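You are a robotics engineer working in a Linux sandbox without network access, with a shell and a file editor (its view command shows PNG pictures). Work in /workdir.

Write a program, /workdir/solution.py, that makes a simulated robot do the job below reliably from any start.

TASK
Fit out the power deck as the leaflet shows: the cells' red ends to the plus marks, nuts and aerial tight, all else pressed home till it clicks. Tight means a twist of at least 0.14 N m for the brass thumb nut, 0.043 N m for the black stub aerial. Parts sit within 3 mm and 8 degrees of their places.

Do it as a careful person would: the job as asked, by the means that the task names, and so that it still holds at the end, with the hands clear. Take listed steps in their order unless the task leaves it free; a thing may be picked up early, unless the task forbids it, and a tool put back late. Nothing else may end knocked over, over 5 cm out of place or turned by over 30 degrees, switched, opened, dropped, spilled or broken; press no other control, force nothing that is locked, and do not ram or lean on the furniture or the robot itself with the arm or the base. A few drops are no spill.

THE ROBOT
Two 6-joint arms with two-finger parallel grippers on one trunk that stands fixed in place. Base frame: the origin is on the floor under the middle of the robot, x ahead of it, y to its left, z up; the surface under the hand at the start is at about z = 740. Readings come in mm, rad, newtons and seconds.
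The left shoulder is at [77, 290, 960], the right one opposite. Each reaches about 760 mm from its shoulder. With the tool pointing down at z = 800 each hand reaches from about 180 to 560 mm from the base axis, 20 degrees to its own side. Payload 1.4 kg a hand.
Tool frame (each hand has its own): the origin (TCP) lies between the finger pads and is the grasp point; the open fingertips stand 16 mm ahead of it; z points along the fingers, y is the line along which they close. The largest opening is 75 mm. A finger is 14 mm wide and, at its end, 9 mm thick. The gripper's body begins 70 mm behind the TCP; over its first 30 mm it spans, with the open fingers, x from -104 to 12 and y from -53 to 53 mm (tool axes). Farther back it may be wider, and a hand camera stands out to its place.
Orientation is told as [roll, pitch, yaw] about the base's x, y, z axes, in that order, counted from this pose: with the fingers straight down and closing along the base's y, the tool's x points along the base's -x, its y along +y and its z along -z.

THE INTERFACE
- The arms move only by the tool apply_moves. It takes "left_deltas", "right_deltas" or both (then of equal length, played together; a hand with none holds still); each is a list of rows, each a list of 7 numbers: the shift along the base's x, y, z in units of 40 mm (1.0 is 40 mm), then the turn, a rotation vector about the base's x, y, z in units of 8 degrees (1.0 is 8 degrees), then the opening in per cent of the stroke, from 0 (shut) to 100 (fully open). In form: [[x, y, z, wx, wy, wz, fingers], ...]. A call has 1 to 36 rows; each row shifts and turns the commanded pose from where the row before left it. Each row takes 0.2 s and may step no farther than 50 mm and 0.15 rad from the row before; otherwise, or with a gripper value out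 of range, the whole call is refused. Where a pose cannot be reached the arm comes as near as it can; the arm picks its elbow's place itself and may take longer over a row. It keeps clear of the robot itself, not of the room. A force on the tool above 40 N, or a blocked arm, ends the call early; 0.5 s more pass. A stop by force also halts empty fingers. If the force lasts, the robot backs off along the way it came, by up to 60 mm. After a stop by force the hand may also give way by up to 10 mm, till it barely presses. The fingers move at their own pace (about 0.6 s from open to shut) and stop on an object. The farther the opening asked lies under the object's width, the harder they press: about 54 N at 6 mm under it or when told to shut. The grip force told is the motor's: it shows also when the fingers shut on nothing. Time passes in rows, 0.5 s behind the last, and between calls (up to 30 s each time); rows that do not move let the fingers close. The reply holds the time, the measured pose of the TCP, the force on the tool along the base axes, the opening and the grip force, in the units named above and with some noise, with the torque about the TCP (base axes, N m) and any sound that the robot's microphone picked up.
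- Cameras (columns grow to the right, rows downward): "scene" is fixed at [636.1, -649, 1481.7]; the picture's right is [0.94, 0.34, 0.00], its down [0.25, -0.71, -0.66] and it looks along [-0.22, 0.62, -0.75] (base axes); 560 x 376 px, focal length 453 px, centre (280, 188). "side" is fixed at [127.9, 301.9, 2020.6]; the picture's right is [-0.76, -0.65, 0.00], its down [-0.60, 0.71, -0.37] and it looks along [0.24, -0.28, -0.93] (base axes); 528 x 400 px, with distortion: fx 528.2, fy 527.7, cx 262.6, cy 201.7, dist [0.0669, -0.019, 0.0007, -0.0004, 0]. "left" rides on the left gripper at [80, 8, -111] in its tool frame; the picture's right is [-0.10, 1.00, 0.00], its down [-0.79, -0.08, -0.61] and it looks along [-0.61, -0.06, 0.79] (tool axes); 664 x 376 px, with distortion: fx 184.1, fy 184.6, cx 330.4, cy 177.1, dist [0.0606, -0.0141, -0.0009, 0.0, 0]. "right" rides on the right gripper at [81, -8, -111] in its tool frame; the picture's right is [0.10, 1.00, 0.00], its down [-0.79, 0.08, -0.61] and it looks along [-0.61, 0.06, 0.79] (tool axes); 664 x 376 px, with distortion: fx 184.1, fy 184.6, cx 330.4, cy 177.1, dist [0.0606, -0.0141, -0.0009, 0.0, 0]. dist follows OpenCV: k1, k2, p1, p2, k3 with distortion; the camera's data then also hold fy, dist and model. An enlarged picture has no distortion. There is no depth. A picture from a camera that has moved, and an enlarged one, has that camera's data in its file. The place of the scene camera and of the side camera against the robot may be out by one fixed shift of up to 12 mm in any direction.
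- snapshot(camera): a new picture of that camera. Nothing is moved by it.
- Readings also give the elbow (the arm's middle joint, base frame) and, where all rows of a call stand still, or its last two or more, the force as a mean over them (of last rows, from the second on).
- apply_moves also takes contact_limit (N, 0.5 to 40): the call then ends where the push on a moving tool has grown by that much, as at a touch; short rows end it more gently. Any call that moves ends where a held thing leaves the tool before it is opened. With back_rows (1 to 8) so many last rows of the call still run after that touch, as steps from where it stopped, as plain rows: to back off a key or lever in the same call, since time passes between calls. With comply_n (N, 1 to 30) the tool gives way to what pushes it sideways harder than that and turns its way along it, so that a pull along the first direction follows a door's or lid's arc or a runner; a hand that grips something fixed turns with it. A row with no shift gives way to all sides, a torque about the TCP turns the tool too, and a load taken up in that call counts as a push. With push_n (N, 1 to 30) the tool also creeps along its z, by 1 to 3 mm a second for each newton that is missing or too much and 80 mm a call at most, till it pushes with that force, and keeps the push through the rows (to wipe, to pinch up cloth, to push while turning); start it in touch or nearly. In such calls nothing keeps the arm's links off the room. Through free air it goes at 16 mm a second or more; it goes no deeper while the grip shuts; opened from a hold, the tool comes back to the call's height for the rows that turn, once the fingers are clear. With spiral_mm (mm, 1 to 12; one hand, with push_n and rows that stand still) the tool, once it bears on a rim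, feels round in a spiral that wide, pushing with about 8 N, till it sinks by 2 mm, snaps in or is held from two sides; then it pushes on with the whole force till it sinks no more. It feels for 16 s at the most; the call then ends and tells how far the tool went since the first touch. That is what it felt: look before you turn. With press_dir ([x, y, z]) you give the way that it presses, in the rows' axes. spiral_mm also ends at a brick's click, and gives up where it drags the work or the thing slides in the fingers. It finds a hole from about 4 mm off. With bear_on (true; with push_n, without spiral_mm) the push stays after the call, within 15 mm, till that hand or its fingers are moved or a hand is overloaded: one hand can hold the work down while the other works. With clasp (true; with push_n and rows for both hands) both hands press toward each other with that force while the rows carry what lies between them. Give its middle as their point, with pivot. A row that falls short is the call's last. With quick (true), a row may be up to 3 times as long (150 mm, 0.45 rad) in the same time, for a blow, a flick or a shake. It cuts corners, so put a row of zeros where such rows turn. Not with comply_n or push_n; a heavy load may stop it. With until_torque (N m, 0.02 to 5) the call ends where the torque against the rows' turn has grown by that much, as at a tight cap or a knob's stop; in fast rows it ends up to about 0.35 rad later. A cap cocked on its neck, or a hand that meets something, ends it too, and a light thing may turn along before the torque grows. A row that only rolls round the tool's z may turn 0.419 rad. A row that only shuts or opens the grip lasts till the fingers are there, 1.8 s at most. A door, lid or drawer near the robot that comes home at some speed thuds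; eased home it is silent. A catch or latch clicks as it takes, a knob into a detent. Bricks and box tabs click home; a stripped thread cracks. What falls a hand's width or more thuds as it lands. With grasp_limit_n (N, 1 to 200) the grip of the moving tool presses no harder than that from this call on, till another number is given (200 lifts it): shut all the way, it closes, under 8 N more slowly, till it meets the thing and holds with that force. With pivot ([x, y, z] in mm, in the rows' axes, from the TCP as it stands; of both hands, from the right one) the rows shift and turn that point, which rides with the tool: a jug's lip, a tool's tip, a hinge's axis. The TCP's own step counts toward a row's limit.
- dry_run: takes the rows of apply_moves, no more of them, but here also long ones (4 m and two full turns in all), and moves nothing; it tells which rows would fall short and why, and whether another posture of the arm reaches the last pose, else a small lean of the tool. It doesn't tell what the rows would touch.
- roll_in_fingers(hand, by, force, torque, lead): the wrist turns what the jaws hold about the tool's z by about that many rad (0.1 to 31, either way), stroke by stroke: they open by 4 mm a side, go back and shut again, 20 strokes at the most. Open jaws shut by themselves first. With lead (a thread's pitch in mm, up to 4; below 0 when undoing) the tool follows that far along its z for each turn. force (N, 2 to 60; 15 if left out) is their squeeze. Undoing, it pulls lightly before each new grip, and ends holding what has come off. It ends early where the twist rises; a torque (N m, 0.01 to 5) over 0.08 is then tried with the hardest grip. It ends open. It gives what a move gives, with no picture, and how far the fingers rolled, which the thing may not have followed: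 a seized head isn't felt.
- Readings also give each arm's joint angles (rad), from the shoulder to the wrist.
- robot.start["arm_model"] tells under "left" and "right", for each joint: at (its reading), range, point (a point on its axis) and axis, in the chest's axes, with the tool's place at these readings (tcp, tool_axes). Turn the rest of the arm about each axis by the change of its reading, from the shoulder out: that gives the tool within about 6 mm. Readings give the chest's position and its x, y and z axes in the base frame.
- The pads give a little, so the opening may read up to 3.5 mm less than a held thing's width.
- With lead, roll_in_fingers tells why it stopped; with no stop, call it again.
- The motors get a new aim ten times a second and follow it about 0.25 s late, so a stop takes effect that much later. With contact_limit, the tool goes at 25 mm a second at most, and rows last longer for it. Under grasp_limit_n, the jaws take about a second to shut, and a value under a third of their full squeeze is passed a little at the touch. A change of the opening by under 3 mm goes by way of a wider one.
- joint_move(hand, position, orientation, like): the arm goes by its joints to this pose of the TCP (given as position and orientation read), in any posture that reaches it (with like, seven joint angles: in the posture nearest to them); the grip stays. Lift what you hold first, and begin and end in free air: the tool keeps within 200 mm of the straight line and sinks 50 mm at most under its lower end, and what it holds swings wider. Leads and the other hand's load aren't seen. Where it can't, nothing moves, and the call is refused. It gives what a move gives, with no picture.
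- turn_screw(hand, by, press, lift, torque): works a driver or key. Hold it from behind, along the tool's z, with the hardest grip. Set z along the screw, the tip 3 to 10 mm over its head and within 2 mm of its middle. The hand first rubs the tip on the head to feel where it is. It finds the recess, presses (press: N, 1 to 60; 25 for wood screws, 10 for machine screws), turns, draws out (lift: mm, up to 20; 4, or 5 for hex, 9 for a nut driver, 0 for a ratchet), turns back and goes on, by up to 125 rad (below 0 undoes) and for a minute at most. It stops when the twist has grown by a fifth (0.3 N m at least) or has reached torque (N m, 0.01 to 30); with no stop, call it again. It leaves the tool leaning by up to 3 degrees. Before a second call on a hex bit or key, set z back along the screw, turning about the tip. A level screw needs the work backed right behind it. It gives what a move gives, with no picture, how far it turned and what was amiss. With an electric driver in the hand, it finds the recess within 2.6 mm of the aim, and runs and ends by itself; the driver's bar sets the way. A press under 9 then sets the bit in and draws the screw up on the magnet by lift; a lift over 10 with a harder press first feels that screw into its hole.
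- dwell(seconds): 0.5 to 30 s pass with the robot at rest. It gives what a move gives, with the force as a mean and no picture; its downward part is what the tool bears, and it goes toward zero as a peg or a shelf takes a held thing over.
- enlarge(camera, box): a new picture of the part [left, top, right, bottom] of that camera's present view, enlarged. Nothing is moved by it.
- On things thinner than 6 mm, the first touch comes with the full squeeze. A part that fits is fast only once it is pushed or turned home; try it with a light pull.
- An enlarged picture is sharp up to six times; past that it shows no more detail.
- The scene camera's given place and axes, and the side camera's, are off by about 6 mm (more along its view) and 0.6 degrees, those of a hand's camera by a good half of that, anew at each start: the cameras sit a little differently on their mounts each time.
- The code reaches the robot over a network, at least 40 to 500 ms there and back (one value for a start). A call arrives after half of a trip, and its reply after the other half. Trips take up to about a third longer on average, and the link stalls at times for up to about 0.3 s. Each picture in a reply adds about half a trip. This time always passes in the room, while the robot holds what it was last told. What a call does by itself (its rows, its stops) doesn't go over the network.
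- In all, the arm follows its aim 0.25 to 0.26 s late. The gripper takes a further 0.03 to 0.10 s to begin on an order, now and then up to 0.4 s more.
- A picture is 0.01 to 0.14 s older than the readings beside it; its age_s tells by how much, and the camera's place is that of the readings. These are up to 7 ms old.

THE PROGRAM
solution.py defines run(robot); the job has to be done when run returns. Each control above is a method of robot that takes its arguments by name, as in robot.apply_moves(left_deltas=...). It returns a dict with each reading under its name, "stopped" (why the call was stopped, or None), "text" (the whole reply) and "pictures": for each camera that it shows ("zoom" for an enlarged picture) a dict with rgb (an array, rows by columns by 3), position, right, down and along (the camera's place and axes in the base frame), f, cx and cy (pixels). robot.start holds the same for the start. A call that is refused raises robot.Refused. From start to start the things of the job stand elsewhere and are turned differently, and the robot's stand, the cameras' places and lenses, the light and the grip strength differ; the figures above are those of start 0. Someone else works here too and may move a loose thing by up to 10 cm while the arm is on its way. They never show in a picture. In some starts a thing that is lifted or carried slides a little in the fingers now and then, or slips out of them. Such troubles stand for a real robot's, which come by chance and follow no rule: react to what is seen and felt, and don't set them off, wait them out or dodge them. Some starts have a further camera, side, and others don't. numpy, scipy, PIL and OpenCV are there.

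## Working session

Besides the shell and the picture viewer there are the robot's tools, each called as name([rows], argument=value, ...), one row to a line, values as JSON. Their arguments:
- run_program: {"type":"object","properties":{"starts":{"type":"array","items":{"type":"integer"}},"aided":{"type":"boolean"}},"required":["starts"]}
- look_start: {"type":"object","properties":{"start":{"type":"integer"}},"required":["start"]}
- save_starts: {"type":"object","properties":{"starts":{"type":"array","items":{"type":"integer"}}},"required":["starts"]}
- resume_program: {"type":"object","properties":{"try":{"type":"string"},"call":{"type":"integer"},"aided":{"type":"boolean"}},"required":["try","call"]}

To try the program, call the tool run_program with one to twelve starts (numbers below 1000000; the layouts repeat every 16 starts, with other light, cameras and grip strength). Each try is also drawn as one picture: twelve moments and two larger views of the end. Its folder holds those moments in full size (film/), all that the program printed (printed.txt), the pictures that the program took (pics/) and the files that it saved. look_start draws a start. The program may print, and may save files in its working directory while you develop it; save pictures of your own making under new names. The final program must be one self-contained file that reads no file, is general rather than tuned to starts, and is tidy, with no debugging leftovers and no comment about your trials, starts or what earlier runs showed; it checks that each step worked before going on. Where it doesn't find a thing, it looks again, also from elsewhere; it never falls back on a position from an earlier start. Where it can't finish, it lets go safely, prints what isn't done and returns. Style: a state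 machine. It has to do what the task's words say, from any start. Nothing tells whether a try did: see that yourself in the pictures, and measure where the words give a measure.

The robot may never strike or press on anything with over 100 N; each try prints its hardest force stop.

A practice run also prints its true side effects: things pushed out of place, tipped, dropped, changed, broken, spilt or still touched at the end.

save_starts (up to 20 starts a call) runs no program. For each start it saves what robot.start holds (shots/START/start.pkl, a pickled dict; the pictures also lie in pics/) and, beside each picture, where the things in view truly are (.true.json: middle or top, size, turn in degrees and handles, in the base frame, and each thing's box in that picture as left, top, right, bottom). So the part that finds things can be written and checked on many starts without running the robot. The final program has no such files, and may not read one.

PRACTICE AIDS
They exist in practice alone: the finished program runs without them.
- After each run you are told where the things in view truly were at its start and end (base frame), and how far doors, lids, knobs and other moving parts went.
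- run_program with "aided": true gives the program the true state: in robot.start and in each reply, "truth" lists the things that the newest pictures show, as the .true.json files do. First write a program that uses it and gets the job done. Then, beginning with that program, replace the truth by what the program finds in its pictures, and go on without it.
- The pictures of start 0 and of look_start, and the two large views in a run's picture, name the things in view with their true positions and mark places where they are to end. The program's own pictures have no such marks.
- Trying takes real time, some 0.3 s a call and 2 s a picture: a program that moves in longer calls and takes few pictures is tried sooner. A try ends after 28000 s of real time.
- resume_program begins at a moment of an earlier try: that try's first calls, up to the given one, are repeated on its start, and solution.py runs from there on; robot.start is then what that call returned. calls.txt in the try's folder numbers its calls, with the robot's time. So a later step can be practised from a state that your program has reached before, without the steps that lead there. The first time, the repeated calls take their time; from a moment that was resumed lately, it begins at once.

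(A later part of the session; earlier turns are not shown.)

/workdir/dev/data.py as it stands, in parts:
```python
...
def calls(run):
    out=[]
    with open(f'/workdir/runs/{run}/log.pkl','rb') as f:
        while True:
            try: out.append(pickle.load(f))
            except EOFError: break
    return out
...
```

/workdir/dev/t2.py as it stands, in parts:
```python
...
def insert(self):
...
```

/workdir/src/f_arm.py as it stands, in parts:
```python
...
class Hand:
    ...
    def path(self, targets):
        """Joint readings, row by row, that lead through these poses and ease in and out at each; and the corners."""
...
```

```bash
cd /workdir; cat > dev/show.sh <<'E'
#!/bin/bash
# show.sh run from to [grep -v pattern]
awk -v a=$2 -v b=$3 '$1>=a && $1<=b' /workdir/runs/$1/dbg.txt | grep -v "route.*\[0\]" | grep -Ev "${4:-zzzz}" | sed -E 's/ +/ /g; s/stopped in row ([0-9]+) \((left|right) hand\): the force on the tool changed.*/STOP \1/' | cut -c1-${W:-200}
E
chmod +x dev/show.sh; dev/show.sh 017_start19 55 215 "said|drift|grip a"
```

```text
55 sight left score 0.87 1613 [ 1.03 0.04 -0.89] [-0.17 -0.01 -0.04]
55 observe left [-215. -55. -8.] [('cell', 1.0), ('cell', 0.96), ('thumb nut', 0.32)]
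57 sight left score 0.89 1560 [-0.23 -1.32 -0.92] [ 0.03 0.04 -0.07]
57 observe left [ -91.64 -111.78 -1.64] [('thumb nut', 1.0)]
58 route right [18, 18, 18, 0]
60 sight right score 0.88 1033 [ 0.73 -2.23 0.05] [0.1 0.23 0.04]
60 observe right [175. 110. -8.] [('arming link', 0.91), ('driver', 0.9), ('driver', 0.85), ('blue fuse', 0.79), ('clamp', 0.71)]
63 sight left score 0.00 0 [0. 0. 0.] [0. 0. 0.]
63 observe left [-195. 205. -8.] [('thumb nut', 0.98), ('relay', 0.86), ('board', 0.74), ('relay', 0.41), ('charger', 0.3)]
66 sight right score 0.00 0 [0. 0. 0.] [0. 0. 0.]
66 observe right [160. 320. -8.] [('aerial', 0.52)]
68 sight right score 0.00 0 [0. 0. 0.] [0. 0. 0.]
68 observe right [109.83 259.6 24.77] [('thumb nut', 0.92), ('aerial', 0.48)]
70 sight right score 0.00 0 [0. 0. 0.] [0. 0. 0.]
70 observe right [ 345. -105. -8.] [('red fuse', 0.92), ('charger', 0.85)]
73 sight left score 0.00 0 [0. 0. 0.] [0. 0. 0.]
73 observe left [-355. -110. -8.] [('cell', 0.93)]
76 sight right score 0.00 0 [0. 0. 0.] [0. 0. 0.]
76 observe right [395. 65. -8.] [('driver', 0.42)]
78 sight right score 0.00 0 [0. 0. 0.] [0. 0. 0.]
78 observe right [317.82 134.14 0.53] [('blue fuse', 0.85), ('clamp', 0.79), ('driver', 0.74), ('driver', 0.72)]
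79 route left [7, 7, 7, 0]
81 sight left score 0.00 0 [0. 0. 0.] [0. 0. 0.]
81 observe left [-365. 120. -8.] [('relay', 0.32)]
83 sight left score 0.00 0 [0. 0. 0.] [0. 0. 0.]
83 observe left [-165. 370. -8.] []
85 sight left score 0.00 0 [0. 0. 0.] [0. 0. 0.]
85 observe left [-430. 15. -8.] []
87 sight left score 0.00 0 [0. 0. 0.] [0. 0. 0.]
87 observe left [-390. 260. -8.] []
90 sight right score 0.00 0 [0. 0. 0.] [0. 0. 0.]
90 observe right [365. 320. -8.] []
90 == choose t 299.5
93 sight left score 1.00 101 [0.27 0.81 1.15] [-0.03 -0.04 0.05]
93 observe left [-190.72 176.38 7.96] [('relay', 0.98), ('thumb nut', 0.95), ('receiver', 0.34), ('receiver', 0.32)]
95 sight left score 0.98 170 [0.3 1.28 1.97] [-0.09 0.04 -0.04]
95 observe left [-190. 175. -8.] [('relay', 0.99), ('board', 0.74)]
95 == choose t 315.2
97 sight left score 1.00 111 [0.32 0.43 0.71] [-0.03 -0.03 0.03]
97 observe left [-190.88 175.53 7.58] [('relay', 0.98), ('thumb nut', 0.97), ('receiver', 0.32)]
99 sight left score 0.00 0 [0. 0. 0.] [0. 0. 0.]
99 observe left [-190. 175. -8.] [('board', 0.71)]
99 == choose t 326.5
101 sight left score 0.00 0 [0. 0. 0.] [0. 0. 0.]
101 observe left [-191.22 177.12 8.01] [('board', 0.72), ('relay', 0.33), ('receiver', 0.32)]
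101 plan board left tilt 0.0 cost 0.49 seat (46, 19, 8) spare 1.0 width 47.3 [20.5 1. 18.7]
103 sight left score 0.57 70 [-0.65 -0.68 -0.27] [-0. 0.05 -0.1 ]
103 close 0.74 0.91 [-0.21 -0.76 -1.35 0.11 -0.26 -0.1 ] lowest 9.2
106 pick short [1.54 0.56 1.42] gap 45.8 [0.6 0.3 1.3]
107 route left [47, 0]
109 sight left score 0.94 685 [2.54 0.33 0. ] [-0.16 0.41 0.08]
109 held 0.61 0.91 [ 1.97 0.06 0.87 -0.2 -0.31 0.12] 45.8
109 align [ 1.85 -0.64 -10.45 0.42 0.42 0.18]
114 sight left score 0.95 688 [ 1.17 -0.24 -0.03] [-0.08 0.28 0.16]
114 held 0.58 0.88 [ 0.03 0. -0.11 -0.16 0.09 0.04] 45.8
114 align [-1.22 1.07 -0.86 -0.01 0.26 -0.02]
119 sight left score 0.95 670 [ 0.07 -0.09 0.24] [-0.06 0.19 0.2 ]
119 held 0.6 0.89 [ 0.02 0.03 -0.03 -0.11 0.02 -0.06] 45.8
119 align [ 0.31 -1.05 1.3 -0.26 0.15 -0.03]
124 sight left score 0.93 707 [ 0.45 -0.27 -0.12] [0.02 0.18 0.09]
124 held 0.6 0.88 [-0.06 -0.04 0.09 0.19 -0.04 0.03] 45.8
124 align [ 2.35 -0.75 1.93 -0.04 -0.46 -0.03]
130 advance True [ 0.25 -0.5 6.51] [-0.15 0.1 0.08] F [-1.91 -1.08 -0.6 ] lag [-1.39 0.62 -0.44] gap 45.8 ['STOP 2
132 stir [ 0.21 -0.54 4.98] [-0.07 0.03 0.18] F [-2.52 -1.78 -0.1 ] lag [-1.59 0.42 -1.14] gap 45.8 
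133 advance False [ 1.2 -0.53 0.92] [-0.06 0.01 0.11] F [ 0.4 -0.3 0.1] lag [-1.2 0.79 -1.89] gap 45.8 
134 push 4 [ 0.82 -0.82 -0.9 ] [-0.08 0.04 0.11] F [0.24 0.34 3.94] lag [-1. 0.99 -0.02] gap 45.8 
137 sight left score 0.84 1025 [-0.57 0.32 0.07] [-0.12 0.34 0.26]
137 result board 0.68 [ 0.89 -0.13 -0.2 ] [-0.36 0.06 0.05]
137 == choose t 403.6
139 sight left score 0.89 1563 [-0.97 0.35 -0.38] [-0. -0. 0.09]
139 observe left [ -92.41 -111.41 -2.53] [('thumb nut', 1.0)]
139 plan thumb nut left tilt 0.0 cost 0.94 seat (-6, 0, 9.7) spare 1.7 width 22.2 [ 0. 0. 28.]
141 sight left score 1.00 62 [-0.55 -0.24 -0.03] [ 0.01 0.01 -0.05]
141 close 0.75 0.86 [ 0.06 -1.8 0.49 -0.53 -0.56 4.74] lowest -2.74
147 pick short [ 0.19 -0.71 1.22] gap 20.3 [-0.1 0.1 0.1]
148 route left [11, 0]
150 sight left score 0.76 605 [0.82 0.03 0.11] [-0.04 0.1 -0.12]
150 held 0.59 0.84 [ 1.06 -0.07 -0.1 0.06 0.31 0.01] 20.3
150 align [ 0.38 -1. -11.68 -0.32 -0.09 0.03]
155 sight left score 0.85 591 [0.34 0.73 0.03] [-0.17 -0.04 -0.18]
155 held 0.61 0.86 [-0.05 -0.03 0.12 0.08 0.02 -0.01] 20.3
155 align [-0.06 -0.48 0.85 0.06 -0.08 0.02]
157 advance True [0.33 0.57 3.25] [-0.01 -0.07 -0.08] F [0.91 1.39 0.9 ] lag [-0.72 -0.31 -0.26] gap 20.3 ['STOP 2
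157 span -1.8 2.2
159 first a -1.790 lag [ 0.06 -1.03 -1.47] -0.0089 T [0.04, 0.04, 0.07] F [ 1.3 -1.4 4.8] gap 20.6 18.6 
163 sight left score 0.76 964 [-0.33 -1.32 -0.55] [-0.28 -0.05 0.15]
163 result thumb nut 0.58 [-0.17 0.07 4.54] [-0.49 0.02 -0.32]
163 total 1.8
165 stroke a -1.791 lag [-0.52 -1.03 -0.08] -0.0075 T [0.0, 0.01, 0.02] F [ 0.4 -1.6 0.7] gap 21.1 14.5 
169 stroke a -1.787 lag [-1.39 -0.39 0.7 ] -0.0103 T [-0.04, -0.02, 0.02] F [ 0.6 -0.2 1.5] gap 21.1 13.1 
172 sight left score 0.72 943 [-1.17 -0.43 -0.35] [-0.15 0.01 -0. ]
172 result thumb nut 0.55 [-0.05 0.17 3.76] [-0.8 -0.07 -0.05]
172 total 9.78
174 stroke a -1.793 lag [-1.29 -0.7 1.08] -0.0053 T [-0.02, 0.03, 0.06] F [ 0.1 -1. 2.6] gap 20.9 13.8 
178 stroke a -1.793 lag [-0.22 -0.6 0.67] -0.0044 T [-0.06, -0.02, 0.05] F [-0.9 1.1 1.7] gap 21.3 14.5 
181 sight left score 0.73 969 [-0.5 -1.06 -0.79] [-0.14 -0.04 0.18]
181 result thumb nut 0.69 [-0.27 -0.14 2.74] [-0.56 0.16 -0.22]
181 total 17.76
183 stroke a -1.791 lag [-0.98 -1.22 0.48] -0.0067 T [-0.12, -0.06, 0.05] F [-0.3 0.1 2.9] gap 20.9 14.6 
187 stroke a -1.797 lag [-1. -1.06 1.42] -0.0015 T [-0.02, 0.07, 0.04] F [ 1. -0.9 2.5] gap 21.2 14.3 
190 sight left score 0.72 959 [-0.86 -0.6 -0.74] [-0.09 -0.03 0.06]
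190 result thumb nut 0.6 [-0.04 0.17 1.9 ] [-1.17 -0.4 0.34]
190 total 25.75
192 stroke a -1.798 lag [-0.93 -0.96 1.27] -0.0007 T [0.08, 0.08, 0.05] F [ 0.8 -1.4 2.4] gap 20.8 13.6 
196 stroke a -1.797 lag [ 0.15 -1.05 1.2 ] -0.0013 T [-0.1, 0.0, 0.04] F [-0.1 0. -1. ] gap 21.1 14.1 
199 sight left score 0.73 953 [-0.29 -1.16 -0.75] [-0.17 -0.06 0.11]
199 result thumb nut 0.67 [-0.09 0.05 0.89] [-0.89 -0.09 0.14]
199 total 33.75
201 stroke a -1.800 lag [-1.6 -1.5 0.71] 0.0010 T [-0.12, -0.06, 0.04] F [-0.8 -1. 0.7] gap 20.9 12.8 
205 stroke a 1.725 lag [0. 0. 0.] 0.0000 T [0.02, 0.0, -0.03] F [ 1.4 -1.2 1. ] gap 21.2 14.8 ['stopped in row 5 (left hand): the torque grew by the amount ']
206 hard a 1.724 lag [-0.2 -0.2 0. ] 0.0010 T [-0.1, -0.06, -0.04] F [-0.6 -0.1 0. ] gap 20.5 53.0 
207 step a 1.706 lag [ 1.12 -0.16 -0.22] -0.0104 T [0.15, 0.13, 0.02] F [ 1.6 -1.9 -0.8] gap 20.5 52.6 
208 step a 1.683 lag [ 1.02 -0.75 0.27] -0.0182 T [0.02, 0.07, 0.08] F [-0.9 0.6 -0.3] gap 20.5 53.3 
209 step a 1.658 lag [ 1.43 -0.45 0.04] -0.0221 T [0.08, 0.07, 0.09] F [-1.1 1.1 -0.6] gap 20.5 53.4 
210 step a 1.622 lag [ 0.72 -0.82 0.02] -0.0162 T [0.14, 0.08, 0.08] F [ 0.4 -0.6 -0.3] gap 20.5 53.2 
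211 step a 1.598 lag [ 0.95 -0.64 0. ] -0.0226 T [0.13, 0.09, 0.08] F [0. 0.9 0.4] gap 20.5 52.9 
212 step a 1.567 lag [ 1.19 -0.46 0.23] -0.0216 T [-0.02, 0.06, 0.09] F [-2.3 1.8 -0.3] gap 20.5 52.8 
213 step a 1.539 lag [ 1.08 -0.33 0.26] -0.0236 T [0.01, 0.09, 0.15] F [-1.6 1.5 0.5] gap 20.5 53.5 
214 step a 1.507 lag [ 0.97 -0.42 0.6 ] -0.0216 T [-0.04, 0.11, 0.12] F [-1.7 1.3 0.4] gap 20.5 53.0 
215 step a 1.481 lag [ 0.98 -0.28 0.02] -0.0257 T [0.0, 0.05, 0.12] F [-2.3 1.1 1.4] gap 20.5 53.2 
```

```bash
cd /workdir && dev/show.sh 017_start19 216 600 "drift|grip a|sight|stroke a.*[0-9] $|total|observe|route|result thumb|force on the tool changed|STOP.*said|said.*STOP" | cut -c1-190
```

```text
216 step a 1.453 lag [ 1.04 -0.19 0.56] -0.0278 T [0.22, 0.12, 0.1] F [ 1.7 -1.4 0.1] gap 20.5 52.9 
217 step a 1.422 lag [ 0.81 -0.61 0.3 ] -0.0267 T [0.01, 0.05, 0.14] F [-2.2 1. -0.5] gap 20.5 52.6 
218 step a 1.397 lag [ 0.71 -0.77 0.52] -0.0317 T [0.02, 0.03, 0.15] F [-1.7 0.8 0.2] gap 20.5 53.1 
223 said ['stopped in row 3 (left hand): the torque grew by the amount asked; the commanded pose is now the measured one']
223 stroke a 2.101 lag [0. 0. 0.] 0.0000 T [0.01, -0.02, -0.03] F [ 0.8 -0.4 1.2] gap 20.8 14.5 ['stopped in row 3 (left hand): the torque grew by the amount ']
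224 hard a 2.100 lag [ 0.2 0.1 -0.1] 0.0011 T [-0.11, -0.04, -0.01] F [-1.4 2. -0.3] gap 20.0 52.9 
225 step a 2.091 lag [ 0.52 0.53 -1.06] -0.0197 T [-0.08, -0.11, 0.12] F [-1.5 0.9 0.8] gap 20.0 52.3 
226 step a 2.071 lag [-0.08 0.09 -1.13] -0.0312 T [0.01, -0.04, 0.18] F [-1.7 0.6 0.3] gap 20.0 53.0 
227 step a 2.045 lag [ 0.01 0.37 -1.27] -0.0340 T [0.04, -0.11, 0.19] F [ 0.4 -1.3 1.4] gap 20.0 52.6 
228 step a 2.014 lag [ 0.03 0.22 -1.24] -0.0329 T [0.0, -0.01, 0.19] F [-2.2 0.8 0.7] gap 20.0 53.0 
229 step a 1.982 lag [ 0.22 0.54 -1.09] -0.0308 T [-0.02, -0.02, 0.19] F [-2.4 1.3 0.5] gap 20.0 52.5 
230 step a 1.956 lag [ 0.07 0.14 -1.05] -0.0352 T [0.22, 0.12, 0.2] F [ 0.5 -1.1 3.7] gap 20.0 52.9 
231 step a 1.929 lag [ 0.66 0.73 -0.88] -0.0376 T [0.02, -0.16, 0.22] F [-1.9 0.4 1.1] gap 20.0 52.9 
232 step a 1.900 lag [ 0.02 0.04 -0.93] -0.0403 T [0.22, 0.12, 0.18] F [-1. -0.4 1.7] gap 20.0 52.9 
233 step a 1.875 lag [ 0.91 0.54 -1.18] -0.0428 T [-0.23, -0.22, 0.32] F [-3.5 2.4 2. ] gap 20.0 53.0 
236 == choose t 687.7
238 plan thumb nut left tilt 33.75 cost 4.05 seat None spare 0.98 width 22.2 [12. 0. 26.22]
240 close 0.72 0.96 [-0.04 0.99 -1.81 -0.04 -0.17 -9.95] lowest -0.01
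244 pick short [ 0.03 -1.11 -1.12] gap 20.4 [ 1.8 -1.3 0.9]
247 held 0.86 0.93 [-1.18 -0.35 -1.11 1. -0.1 -0.67] 20.4
249 down -0.61
251 == choose t 731.0
254 plan thumb nut right tilt 0.0 cost 0.37 seat (98, 0, 9.7) spare 1.7 width 22.2 [ 0. 0. 28.]
256 close 0.71 0.84 [ 0.54 1.33 3.16 0.35 -0.64 3.46] lowest -2.05
259 pick short [-0.17 -0.9 0.63] gap 20.4 [-0.3 -1.3 0.2]
262 held 0.56 0.89 [ 0.39 -0. -0.71 -0.05 0.48 0.01] 20.4
262 align [ -0.02 1.3 -13.42 -0.08 -0.12 -0.26]
267 held 0.51 0.84 [-0.04 0.05 0.21 -0.05 0.05 0.02] 20.4
267 align [ 0.58 0.19 0.85 0. -0.29 0. ]
272 held 0.54 0.86 [-0.04 -0. 0.07 -0.03 0.03 0.01] 20.4
272 align [-0.42 -0.68 -0.12 -0.03 -0.26 -0.01]
274 held 0.5 0.82 [-0.03 0.02 0.03 -0.07 0.02 0.01] 20.4
274 align [ 0.38 -0.07 0.29 -0.05 -0.33 -0.12]
276 span -1.9 2.1
278 first a -1.789 lag [ 0.1 0.36 -0.69] -0.0102 T [-0.09, -0.02, 0.01] F [-1. -0.2 6.4] gap 21.0 18.8 
324 said ['stopped in row 4 (right hand): the torque grew by the amount asked; the commanded pose is now the measured one']
324 stroke a 1.717 lag [0. 0. 0.] 0.0000 T [0.01, 0.04, -0.07] F [0.7 1.1 1.8] gap 21.0 13.8 ['stopped in row 4 (right hand): the torque grew by the amount']
325 hard a 1.721 lag [-0.1 0.2 0.1] -0.0020 T [-0.03, 0.09, 0.0] F [0.5 1.7 2.7] gap 20.5 51.0 
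326 step a 1.707 lag [-0.14 -0.57 0.57] -0.0184 T [-0.23, -0.03, 0.04] F [ 0.7 1.5 -0.6] gap 20.5 51.0 
327 step a 1.680 lag [ 0.42 -0.91 0.92] -0.0231 T [-0.19, -0.01, 0.09] F [0. 0. 0.2] gap 20.5 51.4 
328 step a 1.650 lag [ 0.29 -1.49 1.03] -0.0232 T [0.21, -0.1, 0.15] F [-2.9 -2.5 0.9] gap 20.5 51.0 
329 step a 1.620 lag [ 0.12 -0.87 1.03] -0.0231 T [-0.14, -0.01, 0.07] F [0.6 1.4 0.9] gap 20.5 50.9 
330 step a 1.593 lag [ 0.63 -1.11 0.95] -0.0271 T [-0.11, 0.01, 0.1] F [ 0.5 -0.4 0.2] gap 20.5 50.5 
331 step a 1.564 lag [ 0.23 -1.5 0.2 ] -0.0267 T [-0.08, 0.02, 0.14] F [ 0.8 -0.3 -0.1] gap 20.5 51.0 
332 step a 1.533 lag [-0.24 -1.24 0.34] -0.0244 T [0.03, -0.04, 0.11] F [-1.5 -0.8 0.8] gap 20.5 51.2 
333 step a 1.504 lag [-0.06 -1.06 0.78] -0.0260 T [-0.06, 0.03, 0.13] F [ 0.2 -0.2 0.4] gap 20.5 50.7 
334 step a 1.476 lag [-0.26 -0.78 0.99] -0.0283 T [-0.08, -0.01, 0.12] F [-1.3 -0.3 0.9] gap 20.5 50.8 
335 step a 1.444 lag [-0.1 -0.75 1.05] -0.0272 T [-0.04, -0.01, 0.13] F [-0.6 -0.7 -0.5] gap 20.5 50.7 
336 step a 1.422 lag [ 0.08 -0.83 0.61] -0.0349 T [-0.1, 0.0, 0.16] F [-0.9 0.2 0. ] gap 20.5 51.1 
337 step a 1.394 lag [ 0.21 -0.8 0.98] -0.0358 T [-0.09, 0.04, 0.17] F [-0.8 -0.4 -1. ] gap 20.5 50.8 
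340 == choose t 1011.0
343 plan cell left tilt 7.5 cost 0.39 seat (-66, 17, 4.3) spare 2.62 width 18.0 [-1.17 0. 21.42]
345 close 0.96 0.98 [ 3.45 1.2 -16.08 -0.08 0.31 -0.19] lowest 0.47
349 pick short [-0.26 0.29 1.29] gap 16.1 [-1. -0.4 0.2]
353 held 0.69 0.94 [-0.43 -0.06 0.84 0.08 -1.73 -0.11] 16.1
353 align [ -1.34 0.27 -11.01 2.13 -0.03 -0.49]
358 held 0.72 0.92 [-0.22 0.03 0.21 0.02 -0.09 0.08] 16.1
358 align [ 0.28 0.69 0.72 0.29 -0.39 -0.06]
363 held 0.74 0.95 [-0.53 -0.05 0.48 0.1 -0.8 -0.2 ] 16.1
363 align [ 0.55 0.66 0.76 1.04 -0.15 -0.28]
367 held 0.67 0.88 [-0.21 0.02 0.24 0.05 -0.22 -0.1 ] 16.1
367 align [ 0.09 -0.34 0.98 0.37 -0.29 -0.04]
370 push 5 [-0.63 0.7 4.12] [-0.25 0.06 -0.2 ] F [-0.91 -2.09 4.68] lag [ 0.89 -1.2 0.02] gap 16.1 
371 push 9 [-1.11 1.01 2.94] [-0.01 0.22 -0.18] F [ 0.81 -0.76 8.54] lag [ 0.89 -1.11 0.01] gap 16.1 
372 push 13 [-1.37 1.3 -1.35] [ 0.11 0.45 -0.23] F [ 1.83 -0.5 10.9 ] lag [ 1.01 -1.36 0.02] gap 16.1 
373 push 18 [-1.77 1.42 -3.65] [ 0.06 0.73 -0.27] F [ 2.98 -1.02 16.77] lag [ 1.31 -1.49 0.02] gap 16.1 ['heard: snap']
374 push 24 [-3.4 0.52 -5.46] [ 0.13 1.24 -0.24] F [ 4.24 -1.76 22.54] lag [ 2.73 -0.62 0.02] gap 16.1 
375 push 30 [-4.78 -0.68 -7.19] [ 0.04 1.74 -0.21] F [ 6.07 -1.03 28.32] lag [3.95 0.55 0.01] gap 16.1 
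378 result cell 0.78 [0.18 0.26 0.35] [-1.36 0.6 -1. ]
378 == choose t 1098.3
379 said ['stopped in row 4 (left hand): the held thing left the tool; the commanded pose is now the measured one']
379 TROUBLE Dropped('a part slipped out of the fingers')
379 == choose t 1103.4
381 plan cell left tilt 0.0 cost 0.01 seat (-66, -17, 4.3) spare 4.0 width 18.0 [ 0. 0. 22.]
383 close 0.91 0.96 [ 1.57 1.51 -0.93 -1.01 0.04 -0.03] lowest -1.97
386 pick short [-0.32 -0.59 -0.2 ] gap 16.3 [ 0.3 0. -0.5]
390 held 0.59 0.85 [ 0.97 -0.08 -1.67 0.1 -0.46 -0.04] 16.3
390 align [ -0.27 -1.61 -12.8 0.63 -0.04 -0.45]
392 held 0.66 0.92 [-0.83 -0.06 0.83 0.07 -0.91 -0.12] 16.3
392 align [-0.13 0.63 1.04 1.13 -0.5 -0.21]
397 held 0.74 0.96 [-0.05 -0.07 0.1 0.09 0.01 0.08] 16.3
397 align [ 1.31 -0.25 0.42 0.1 -0.53 -0.03]
402 held 0.68 0.94 [-0.21 0.05 0.22 0.03 -0.17 -0.09] 16.3
402 align [-0.08 0.64 -0.11 0.17 -0.21 -0.19]
409 push 5 [0.91 0.72 3.37] [-0.05 0.09 0.25] F [-1.53 -1.43 5.38] lag [-0.93 -0.46 0. ] gap 16.3 
410 push 9 [0.43 0.5 2.15] [-0.11 0.21 0.33] F [-0.22 -1.06 8.54] lag [-0.33 -0.48 0. ] gap 16.3 
411 push 13 [ 0.08 0.56 -2.78] [-0.13 0.34 0.23] F [ 0.19 -0.73 10.42] lag [-0.31 -0.43 0. ] gap 16.3 ['heard: snap']
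412 push 18 [-0.75 0.51 -4.27] [-0. 0.73 0.38] F [ 0.46 -0.96 16.87] lag [ 0.4 -0.35 0.01] gap 16.3 
413 push 24 [-1.4 0.68 -5.17] [0.01 1. 0.39] F [ 1.96 -1.26 23.58] lag [ 1. -0.47 0.01] gap 16.3 
414 push 30 [-3.75 -0.86 -6.71] [-0.05 1.57 0.4 ] F [ 2.18 -2.32 28.48] lag [ 3.12 1. -0. ] gap 16.3 
417 result cell 0.83 [-0.02 0.2 -0.31] [-0.85 0.54 0.42]
417 == choose t 1174.9
418 TROUBLE Blocked('the arm fell short')
418 == choose t 1185.4
422 == choose t 1193.3
424 plan clamp right tilt 7.5 cost 2.29 seat (-88, 0, 23.6) spare 2.4 width 16.0 [ 0.69 0. 19.75]
426 close 0.81 1.0 [-2.67 0.69 1.52 -0.4 0.24 1.68] lowest -2.53
430 pick short [-0.41 1.29 -0.33] gap 14.8 [-2.8 0.5 0.7]
433 held 0.91 0.99 [ 0.53 0.02 -1.13 -0.04 0.9 -0.14] 14.8
433 align [ 2.09 0.85 -13.17 -0.11 -1.24 -0.59]
438 held 0.97 0.98 [-0.12 0.08 -0.32 -0.43 -0.26 0.06] 14.8
438 align [-0.66 0.07 0.29 -0.17 -0.01 -0.35]
443 held 0.95 1.0 [-0.01 0.04 -0.23 -0.26 0.23 0.08] 14.8
443 align [ 0.95 0.65 0.89 -0.32 -0.33 -0.26]
448 held 0.93 0.99 [ 0.02 0.02 -0.09 -0.14 0.08 0.05] 14.8
448 align [ 0.95 0.72 0.41 -0.05 -0.32 -0.3 ]
453 advance False [-0.13 1.15 0.41] [ 0.1 -0.04 0.29] F [-0.2 -0.3 0.2] lag [ 0.2 -1.23 -1.36] gap 14.8 
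454 push 5 [-0.03 0.91 -1.93] [0.12 0.08 0.36] F [-0.26 1.51 5.49] lag [ 0.3 -0.74 0.01] gap 14.8 ['heard: snap']
455 push 9 [ 0. 0.57 -2.54] [0. 0.07 0.5 ] F [0.7 0.94 9.36] lag [ 0.09 -0.75 0.01] gap 14.8 
456 push 13 [ 0.26 0.37 -3.24] [-0.07 -0.02 0.45] F [ 0.81 0.36 13.6 ] lag [-0.11 -0.46 0.01] gap 14.8 
457 push 18 [ 0.52 0.02 -3.97] [-0.07 0.06 0.48] F [ 0.67 1.13 17.19] lag [-0.31 -0.17 0. ] gap 14.8 
458 push 24 [ 0.62 -0. -4.8 ] [-0.06 0.06 0.6 ] F [ 1.2 0.78 22.72] lag [-0.22 0.12 -0. ] gap 14.8 
459 push 30 [ 2.33 -1.43 -7.43] [-0.49 -0.42 0.66] F [ 2.21 -0.39 27.62] lag [-2.02 1.3 -0. ] gap 14.8 
462 result clamp 1.0 [-0.27 0.03 0.35] [0.09 0.37 0.54]
462 == choose t 1261.9
463 TROUBLE Blocked('the arm fell short')
463 == choose t 1268.9
465 plan charger right tilt 0.0 cost 0.5 seat [72. 33. 9.7] spare 1.1 width 13.9 [-7. 0. 25.9]
467 close 0.28 0.52 [-9.38 9.5 0.31 1.82 3.32 -2.51] lowest 3.33
467 == choose t 1278.4
516 == choose t 1411.9
566 TROUBLE Blocked('the arm fell short')
566 cpu 341.84
```

```bash
cd /workdir && cat > dev/c.py <<'E'
import sys; sys.path.insert(0,'/workdir/dev')
from data import *
np.set_printoptions(precision=2,suppress=True,linewidth=200)
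cs=calls(sys.argv[1])
for n,name,kw,r,dt in cs[int(sys.argv[2]):int(sys.argv[3])+1]:
    if name=='enlarge': print(n,'pic'); continue
    side='left' if 'left_deltas' in kw else 'right'; rows=np.array(kw[side+'_deltas'])
    print(n,side[0],len(rows),'d',rows[:,:3].sum(0)*40,'open %.0f'%(rows[-1,6]*.75),{k:v for k,v in kw.items() if 'deltas' not in k and k!='press_dir'},'->',r[side+'_position'],'F',r[side+'_contact_force'],'gap',r[side+'_finger_gap'],r[side+'_grip_force'],(r['stopped'] or '')[:70],r.get('heard',''))
E
python3 dev/c.py 017_start19 368 380; python3 dev/c.py 017_start19 453 464
```

```text
368 l 7 d [  0.05  -0.75 -20.25] open 0 {'contact_limit': 5} -> [346.6, 57.7, 781.5] F [1.2, -1.2, 0.6] gap 16.1 53.8 stopped in row 7 (left hand): the force on the tool changed by as much 
369 l 2 d [ 0.02 -0.26 -5.98] open 0 {'contact_limit': 5} -> [346.9, 58.6, 781.4] F [1.4, -2.1, 1.6] gap 16.1 54.0 stopped in row 2 (left hand): the force on the tool changed by as much 
370 l 5 d [0. 0. 0.] open 0 {'push_n': 5} -> [347.3, 58.7, 780.7] F [-2.0, 0.6, 5.0] gap 16.1 54.4  
371 l 5 d [0. 0. 0.] open 0 {'push_n': 9} -> [347.2, 58.7, 779.5] F [0.1, -0.4, 8.3] gap 16.1 53.4  
372 l 5 d [0. 0. 0.] open 0 {'push_n': 13} -> [347.4, 58.8, 775.2] F [-1.4, -1.5, 12.0] gap 16.1 53.7  
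373 l 5 d [0. 0. 0.] open 0 {'push_n': 18} -> [347.5, 59.1, 772.9] F [-0.5, -2.7, 16.3] gap 16.1 54.0  snap
374 l 5 d [0. 0. 0.] open 0 {'push_n': 24} -> [346.6, 60.5, 771.1] F [-1.6, -4.4, 22.7] gap 16.1 54.2  
375 l 5 d [0. 0. 0.] open 0 {'push_n': 30} -> [345.4, 61.7, 769.4] F [-0.8, -6.2, 30.5] gap 16.1 54.3  
376 l 1 d [0. 0. 0.] open 23 {'grasp_limit_n': 200} -> [346.8, 60.4, 768.5] F [2.5, -2.3, 29.5] gap 23.1 0.2  
377 l 5 d [ 0.97  2.88 32.63] open 23 {} -> [346.9, 61.3, 783.3] F [0.8, -1.0, -1.5] gap 23.5 0.0  
378 pic
379 l 17 d [-51.57 118.57 123.27] open 12 {} -> [347.8, 63.2, 798.8] F [-0.2, 0.0, 0.8] gap 14.4 1.4 stopped in row 4 (left hand): the held thing left the tool; the comman 
380 l 14 d [-52.25 116.11 126.44] open 12 {} -> [297.4, 180.1, 924.1] F [2.1, -1.6, -0.6] gap 11.6 0.1  
453 r 4 d [  0.76   0.39 -11.06] open 0 {'contact_limit': 5} -> [327.5, 82.4, 795.7] F [-0.3, 0.2, 0.2] gap 14.8 53.9  
454 r 5 d [0. 0. 0.] open 0 {'push_n': 5} -> [327.0, 82.5, 793.4] F [3.9, 1.4, 7.9] gap 14.8 54.9  snap
455 r 5 d [0. 0. 0.] open 0 {'push_n': 9} -> [327.0, 82.3, 792.8] F [-0.6, -1.7, 9.9] gap 14.8 54.0  
456 r 5 d [0. 0. 0.] open 0 {'push_n': 13} -> [326.7, 82.1, 792.1] F [2.0, 0.3, 15.1] gap 14.8 54.0  
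457 r 5 d [0. 0. 0.] open 0 {'push_n': 18} -> [326.4, 81.9, 791.5] F [0.4, 0.8, 19.6] gap 14.8 53.8  
458 r 5 d [0. 0. 0.] open 0 {'push_n': 24} -> [326.1, 82.0, 790.6] F [0.1, -2.4, 23.4] gap 14.8 53.7  
459 r 5 d [0. 0. 0.] open 0 {'push_n': 30} -> [324.9, 80.2, 787.9] F [-0.8, -2.2, 28.6] gap 14.8 54.3  
460 r 1 d [0. 0. 0.] open 21 {'grasp_limit_n': 200} -> [326.3, 81.7, 793.2] F [0.9, 1.4, 0.0] gap 21.1 0.0  
461 r 4 d [ 0.32 -1.11 32.72] open 21 {} -> [325.8, 79.7, 801.7] F [0.0, 0.0, -0.6] gap 21.1 0.1  
462 pic
463 r 15 d [  69.18 -268.22   89.53] open 12 {} -> [396.3, -188.0, 892.3] F [1.0, 1.0, -0.4] gap 14.8 26.9  pop
464 r 2 d [-0.62  0.9  17.84] open 12 {} -> [395.1, -186.8, 909.4] F [-2.4, -0.9, 0.3] gap 14.8 26.8  
```

```bash
cd /workdir && for s in 16 22 17; do echo "--- $s"; sed -n '/== choose/,$p' runs/017_start$s/dbg.txt | grep -E "plan|close|pick|advance|stir|push|result board|TROUBLE|heard|down|span" | sed -E 's/ +/ /g; s/stopped in row ([0-9]+) \((left|right) hand\): the force on the tool changed.*/STOP \1/' | cut -c1-170 | head -32; done
```

```text
--- 16
100 plan board left tilt 22.5 cost 2.26 seat (46, 19, 8) spare 1.05 width 45.7 [ 17.92 -29. 14.45]
102 close 0.71 0.93 [ 0.04 1.87 -0.81 0.12 0.16 0.3 ] lowest 7.59
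105 pick short [ 1.36 -0.5 0.22] gap 44.3 [ 0.8 -0.5 1.2]
129 advance False [ 0.74 -0.38 0.2 ] [ 0.13 0.02 -0.2 ] F [1.31 0.27 3.1 ] lag [-1.02 0.56 -1.28] gap 44.3 
130 push 4 [ 0.79 -0.38 -0.46] [ 0.19 -0.05 -0.16] F [-0.55 -0.75 4.91] lag [-1.02 0.47 -0.01] gap 44.3 
133 result board 0.66 [ 0.97 -0.09 0.7 ] [-0.06 0.13 -0.38]
135 plan thumb nut right tilt 33.75 cost 4.05 seat None spare 0.98 width 22.2 [12. 0. 26.22]
138 close 0.8 0.98 [ 0.16 -10.88 -0.14 -3.17 -0.99 5.09] lowest 0.38
143 pick short [-0.93 -0.11 -0.84] gap 20.1 [-1.4 -0.7 1.3]
148 down 15.01
152 plan thumb nut right tilt 0.0 cost 0.37 seat (98, 0, 9.7) spare 1.7 width 22.2 [ 0. 0. 28.]
154 close 0.75 0.92 [-5.35 2.65 8.39 -2.96 -0.26 -0.56] lowest 13.14
157 pick short [-1. 0.74 0.85] gap 20.4 [ 1.7 -0.1 1.3]
180 advance True [ 1.37 -1.19 12.66] [-0.29 -0.51 -0.11] F [-0.09 0.5 0.3 ] lag [-0.99 0.14 -3.81] gap 20.4 ['STOP 3
182 stir [ 1.69 -1.41 12.47] [-0.3 -0.34 0.15] F [0.14 1.7 5.1 ] lag [-1.29 0.25 -5.61] gap 20.4 
183 advance True [ 2. -1.18 12.84] [ 0.14 -0.26 -0.08] F [-0.49 0.21 0.2 ] lag [-1.03 0.09 -3.07] gap 20.4 ['STOP 3
185 stir [ 3.24 -2.42 12.63] [-0.07 -0.35 -0.19] F [-0.64 -1.48 1.6 ] lag [-2.02 0.82 -4.77] gap 20.3 
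186 advance True [ 3.85 -2.24 12.86] [-0.07 -0.42 -0.41] F [-0.3 0.01 1.2 ] lag [-1.46 -0.19 -2.99] gap 20.3 ['STOP 4
186 span -1.9 2.1
302 plan thumb nut left tilt 0.0 cost 0.38 seat (-6, 0, 9.7) spare 1.7 width 22.2 [ 0. 0. 28.]
305 close 0.61 0.88 [-2.29 -5.8 2.09 -3.51 2.35 -4.67] lowest -3.14
310 pick short [-0.06 -0.47 0.15] gap 20.0 [ 0.1 -0.1 -0.3]
323 advance True [0.15 0.09 4.52] [ 0.29 -0.4 -0.08] F [-3.59 -3.41 -1.5 ] lag [-0.31 0.32 -0.39] gap 20.0 ['STOP 2
323 span -1.8 2.2
389 plan cell left tilt 0.0 cost 0.01 seat (-66, 17, 4.3) spare 4.0 width 18.0 [ 0. 0. 22.]
391 close 0.99 0.99 [-0.16 0.78 0.35 -0.04 -0.16 -0.23] lowest -1.29
394 pick short [-0.1 0.81 -1.01] gap 16.2 [-0.6 -0.4 -0.4]
404 advance True [0.65 0.48 4.71] [ 0.3 0.29 -0.12] F [-2.07 -2.55 -1. ] lag [-0.64 -0.26 -0.28] gap 16.2 ['STOP 3
405 push 5 [ 0.88 -0.01 3.57] [ 0.4 0.3 -0.12] F [-1.77 -1.92 4.43] lag [-0.93 0.23 -0. ] gap 16.2 
406 push 9 [0.08 0.56 1.91] [ 0.52 0.53 -0.14] F [ 0.05 -0.42 8. ] lag [-0.15 -0.42 0.01] gap 16.2 
407 push 13 [-0.03 0.7 -2.28] [ 0.57 0.7 -0.18] F [ 0.41 -0.83 10.84] lag [-0.25 -0.5 0.01] gap 16.2 ['heard: snap']
408 push 18 [-0.9 1.17 -4.43] [ 0.8 0.87 -0.13] F [ 0.93 -0.66 16.03] lag [ 0.53 -0.96 0.02] gap 16.2 
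--- 22
64 plan board right tilt 15.0 cost 1.24 seat (46, 19, 8) spare 1.11 width 47.3 [-18.4 -1. 25.72]
66 close 0.79 0.94 [10.05 8.2 8.43 0.1 0.19 0.21] lowest 9.27
73 pick short [4.8 2.15 5.01] gap 58.0 [ 3.2 2.8 -0.7]
77 plan board left tilt 15.0 cost 1.4 seat (46, 19, 8) spare 0.72 width 45.7 [ 14.87 -29. 16.4 ]
80 close 0.73 0.9 [ 1.26 1.72 -1.13 0.32 -0.3 0.04] lowest 8.76
86 pick short [-0.13 0.4 1.08] gap 44.7 [0.9 0.4 1.4]
111 advance False [ 0.58 -0.33 0.29] [ 0.08 0.05 -0.2 ] F [1.19 1.94 0.9 ] lag [-0.39 -0.1 -1.24] gap 44.7 ['stops so far: 1, the hardest at 40 N']
112 push 4 [ 0.2 -0.77 -0.34] [ 0.18 -0.07 -0.19] F [0.21 0.42 4.07] lag [ 0.42 -0.11 0. ] gap 44.7 ['stops so far: 1, the hardest at 40 N']
115 result board 0.67 [0.75 0.74 1.17] [-0.03 0.04 0.05]
117 plan thumb nut right tilt 0.0 cost 0.37 seat (98, 0, 9.7) spare 1.7 width 22.2 [ 0. 0. 28.]
120 close 0.71 0.89 [-0.49 2.02 -1.84 0.79 1.26 0.33] lowest -2.1
125 pick short [1.47 0.85 0.1 ] gap 20.3 [-1.2 -2.5 0.6]
149 advance True [-1.3 0.39 3.61] [ 0.41 -0.01 0.15] F [0.18 2.94 1.3 ] lag [ 0.97 1.06 -0.71] gap 20.3 ['stops so far: 1, the hardest at 40 N', 'STOP 2
149 span -1.9 2.1
216 plan thumb nut right tilt 0.0 cost 0.4 seat (-6, 0, 9.7) spare 1.7 width 22.2 [ 0. 0. 28.]
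220 close 0.68 0.91 [ 0.88 2.82 -0.48 -0.04 0.81 2.9 ] lowest -1.42
227 pick short [0.09 0.08 0.68] gap 20.5 [-3.2 -3.2 -0.5]
251 advance True [ 0.95 -1.68 4.52] [-0.2 -0.15 0.04] F [-0.21 0.98 1.2 ] lag [-1.03 0.81 -0.34] gap 20.5 ['stops so far: 1, the hardest at 40 N', 'STOP 3
251 span -2.4 1.6
367 plan cell left tilt 15.0 cost 1.13 seat (-66, -17, 4.3) spare 2.77 width 18.0 [-2.33 0. 22.19]
370 close 0.9 0.97 [-0.3 -3.34 5.96 -0.91 -0.22 -0.43] lowest -0.49
373 pick short [0.82 0.77 0.42] gap 16.2 [-0.5 1.1 1. ]
377 TROUBLE Blocked('a pose is out of reach')
380 TROUBLE Blocked('the arm fell short')
382 plan cell left tilt 0.0 cost 0.01 seat (-66, 17, 4.3) spare 4.0 width 18.0 [ 0. 0. 22.]
384 close 0.88 0.95 [ 0.18 1.49 -0.56 -0.34 0.72 0.27] lowest -2.62
387 pick short [-0.28 1.03 0.56] gap 16.2 [ 0.1 -0.7 0.9]
389 TROUBLE Dropped('a part slipped out of the fingers')
395 plan cell left tilt 0.0 cost 0.01 seat (-66, 17, 4.3) spare 4.0 width 18.0 [ 0. 0. 22.]
397 close 0.87 0.95 [ 0.46 1.18 -0.93 -0.39 0.55 0.03] lowest -2.61
401 pick short [0.84 0.14 1.08] gap 16.1 [ 0.5 -1. 0.7]
412 advance True [0.41 0.6 4.97] [-0.36 -0.11 -0.17] F [-2.42 -1.78 -1. ] lag [ 0.05 -0.8 -0.21] gap 16.1 ['stops so far: 1, the hardest at 40 N', 'STOP 3
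--- 17
73 plan board left tilt 0.0 cost 0.49 seat (46, 19, 8) spare 1.0 width 47.3 [20.5 1. 18.7]
75 close 0.68 0.91 [ 1.37 -0.09 0.73 -0.04 -0.07 0.07] lowest 9.65
79 pick short [ 0.19 -0.24 1.8 ] gap 46.0 [0.1 0.9 2.8]
97 advance False [-0.14 0.53 0.63] [ 0.03 -0.15 0.13] F [1.71 0.56 1.4 ] lag [ 0.36 -0.6 -1.56] gap 46.0 
98 push 4 [-0.15 0.22 -0.15] [-0.08 -0.12 0.14] F [-0.72 -1.2 4.08] lag [ 0.17 -0.29 0. ] gap 46.0 
101 result board 0.68 [-0.28 0.47 -0.17] [-0.26 -0.11 0.2 ]
103 plan thumb nut left tilt 0.0 cost 0.4 seat (-6, 0, 9.7) spare 1.7 width 22.2 [ 0. 0. 28.]
105 close 0.69 0.94 [ 0.87 0.02 0.21 -0.7 0.2 9.15] lowest -0.32
108 pick short [ 0.49 0.44 -1.61] gap 20.4 [-1.2 0.5 0.3]
128 advance True [0.9 0.84 2.95] [-0.17 -0.05 0.2 ] F [-1.25 -1.97 -0.6 ] lag [-1.56 0.06 -0.32] gap 20.4 ['STOP 2
128 span -1.6 2.4
194 plan thumb nut left tilt 0.0 cost 0.51 seat (98, 0, 9.7) spare 1.7 width 22.2 [ 0. 0. 28.]
196 close 0.7 0.94 [-0.09 -0.03 0.19 -0.18 0.76 3.27] lowest -0.45
199 pick short [0.7 0.25 1.6 ] gap 20.2 [ 2.6 -1.8 1.9]
220 advance True [0.59 0.16 4.72] [ 0.08 -0.42 0.18] F [-3.32 -0.92 -1.7 ] lag [-0.42 -0.17 -0.13] gap 20.2 ['STOP 2
220 span -1.2 0.4
```

```bash
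cd /workdir && dev/show.sh 017_start22 62 115 "drift|stops so far: 1, the hardest at 40 N'\]$" | cut -c1-170; python3 dev/c.py 017_start22 65 90 | cut -c1-200
```

```text
62 sight right score 0.00 0 [0. 0. 0.] [0. 0. 0.]
62 observe right [-155. 240. -8.] [('board', 0.91)]
62 == choose t 207.1
64 sight right score 0.00 0 [0. 0. 0.] [0. 0. 0.]
64 observe right [-178.87 166.96 7.41] [('thumb nut', 0.9), ('board', 0.83), ('receiver', 0.41)]
64 plan board right tilt 15.0 cost 1.24 seat (46, 19, 8) spare 1.11 width 47.3 [-18.4 -1. 25.72]
66 sight right score 0.00 0 [0. 0. 0.] [0. 0. 0.]
66 close 0.79 0.94 [10.05 8.2 8.43 0.1 0.19 0.21] lowest 9.27
71 said ["STOP 5
72 said ['stops so far: 1, the hardest at 40 N', 'stopped in row 4 (right hand): the force on the tool passed its limit at 40 N (the readings are from after the stop); th
73 pick short [4.8 2.15 5.01] gap 58.0 [ 3.2 2.8 -0.7]
75 == choose t 232.6
77 sight right score 0.00 0 [0. 0. 0.] [0. 0. 0.]
77 observe right [-179.02 165.38 6.51] [('receiver', 0.92), ('thumb nut', 0.9), ('board', 0.85)]
77 plan board left tilt 15.0 cost 1.4 seat (46, 19, 8) spare 0.72 width 45.7 [ 14.87 -29. 16.4 ]
80 sight left score 0.00 0 [0. 0. 0.] [0. 0. 0.]
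80 close 0.73 0.9 [ 1.26 1.72 -1.13 0.32 -0.3 0.04] lowest 8.76
86 pick short [-0.13 0.4 1.08] gap 44.7 [0.9 0.4 1.4]
87 route left [17, 0]
89 sight left score 0.85 248 [1. 0.78 1.93] [ 0. 0.26 -0.07]
89 held 0.65 0.91 [ 0.37 -0.19 -0.32 0.09 -0.47 -0.45] 44.7
89 align [ 0.88 1.2 -9.6 0.28 0.14 -0.98]
94 sight left score 0.77 129 [-0.16 0.5 0.3 ] [ 0.07 -0.01 -0.09]
94 held 0.67 0.92 [ 0.02 -0.02 -0.03 0.05 0.09 0.05] 44.7
94 align [ 1.75 -0.08 2.21 0.02 0.01 0.27]
99 sight left score 0.81 172 [-0.28 -0.35 0.34] [ 0.09 -0.04 0.05]
99 held 0.68 0.92 [-0.04 0.01 0.07 -0.06 -0.04 -0. ] 44.7
99 align [-1.89 -0.35 -0.18 -0.08 0.07 0.12]
104 sight left score 0.76 131 [-0.14 0.33 0.48] [ 0.06 -0. -0. ]
104 held 0.65 0.91 [ 0. 0.01 0.01 -0.01 -0.02 -0. ] 44.7
104 align [ 0.35 -0.57 1.55 -0.35 -0.03 0.1 ]
109 said ['stops so far: 1, the hardest at 40 N', "STOP 2
110 said ['stops so far: 1, the hardest at 40 N', "STOP 4
115 sight left score 0.44 1125 [-0.17 0.56 0.18] [0.05 0. 0.07]
115 result board 0.67 [0.75 0.74 1.17] [-0.03 0.04 0.05]
115 == choose t 297.7
65 r 12 d [  51.52    7.98 -180.64] open 58 {} -> [479.8, 33.8, 800.5] F [-4.0, -4.4, 0.2] gap 58.0 0.0  
66 pic
67 r 2 d [10.26 13.4  -9.38] open 58 {} -> [496.2, 50.6, 798.5] F [-2.6, -2.0, 5.6] gap 58.0 0.1  
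68 r 1 d [-4.53 -1.76 -4.5 ] open 58 {} -> [485.9, 42.5, 784.9] F [3.9, 2.3, 1.2] gap 58.0 0.1  
69 r 1 d [1.91 2.78 2.37] open 58 {} -> [492.1, 49.1, 791.4] F [-4.3, -2.2, 0.4] gap 58.0 0.1  
70 r 1 d [-1.93 -0.88 -0.37] open 58 {} -> [486.6, 45.3, 789.9] F [3.2, 3.5, -0.5] gap 58.0 0.1  
71 r 6 d [  2.62   4.88 -14.46] open 58 {'contact_limit': 6} -> [490.9, 49.6, 786.5] F [2.1, 2.0, -0.5] gap 58.0 0.1 stopped in row 5 (right hand): the force on the tool changed by as muc 
72 r 4 d [  1.5    4.56 -10.04] open 58 {'contact_limit': 6} -> [493.6, 52.0, 778.0] F [1.7, 0.6, -2.6] gap 58.0 0.0 stopped in row 4 (right hand): the force on the tool passed its limit  
73 r 2 d [-4.78 -0.26 -2.83] open 58 {'contact_limit': 6} -> [490.2, 55.0, 780.1] F [3.2, 2.8, -0.7] gap 58.0 0.1  
74 r 1 d [0. 0. 0.] open 58 {} -> [489.5, 53.4, 779.1] F [1.9, 0.9, 0.2] gap 58.0 0.0  
75 r 2 d [  0.69 -10.23  33.15] open 58 {} -> [488.6, 42.9, 811.6] F [4.1, 3.2, 0.0] gap 58.0 0.1  
76 r 12 d [-61.53 -17.83 169.62] open 12 {} -> [429.4, 24.7, 983.4] F [-2.3, -2.9, -1.3] gap 12.2 0.1  
77 pic
78 r 25 d [-186.78 -451.55   17.83] open 12 {} -> [243.9, -425.1, 1000.6] F [1.5, -0.1, 1.1] gap 12.2 0.1  
79 l 24 d [ 275.34 -346.28 -195.07] open 57 {} -> [491.3, 97.1, 808.8] F [-2.1, 1.3, 0.5] gap 57.0 0.1  
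80 pic
81 l 3 d [  4.98  -0.9  -20.9 ] open 57 {} -> [497.6, 95.5, 786.9] F [-2.4, 0.9, 0.5] gap 57.0 0.0  
82 l 1 d [-0.09  0.91 -0.58] open 57 {} -> [497.3, 95.4, 785.5] F [-2.0, 1.1, 1.3] gap 57.0 0.1  
83 l 1 d [0.09 0.74 0.33] open 57 {} -> [497.2, 96.4, 785.6] F [0.4, -0.4, -0.4] gap 57.0 0.1  
84 l 1 d [0.4  0.59 0.24] open 57 {} -> [496.9, 96.8, 785.1] F [0.6, -1.0, -0.3] gap 57.0 0.0  
85 l 6 d [  4.88  -0.1  -15.37] open 57 {'contact_limit': 6} -> [501.3, 97.0, 771.5] F [-1.5, 1.0, 0.5] gap 57.0 0.1  
86 l 1 d [0. 0. 0.] open 0 {} -> [501.4, 96.1, 770.7] F [0.9, 0.4, 1.4] gap 44.7 60.1  
87 l 3 d [ 0.29  0.23 30.  ] open 0 {} -> [500.2, 98.6, 798.6] F [-0.5, 0.3, -1.0] gap 44.7 60.3  
88 l 17 d [-142.75 -228.17    3.03] open 0 {} -> [358.0, -132.4, 802.4] F [0.2, -1.3, 0.4] gap 44.7 60.1  
89 pic
90 l 1 d [  0.32  -0.5  -10.37] open 0 {} -> [358.9, -132.1, 793.1] F [-0.2, 0.1, -0.1] gap 44.7 59.9  
```

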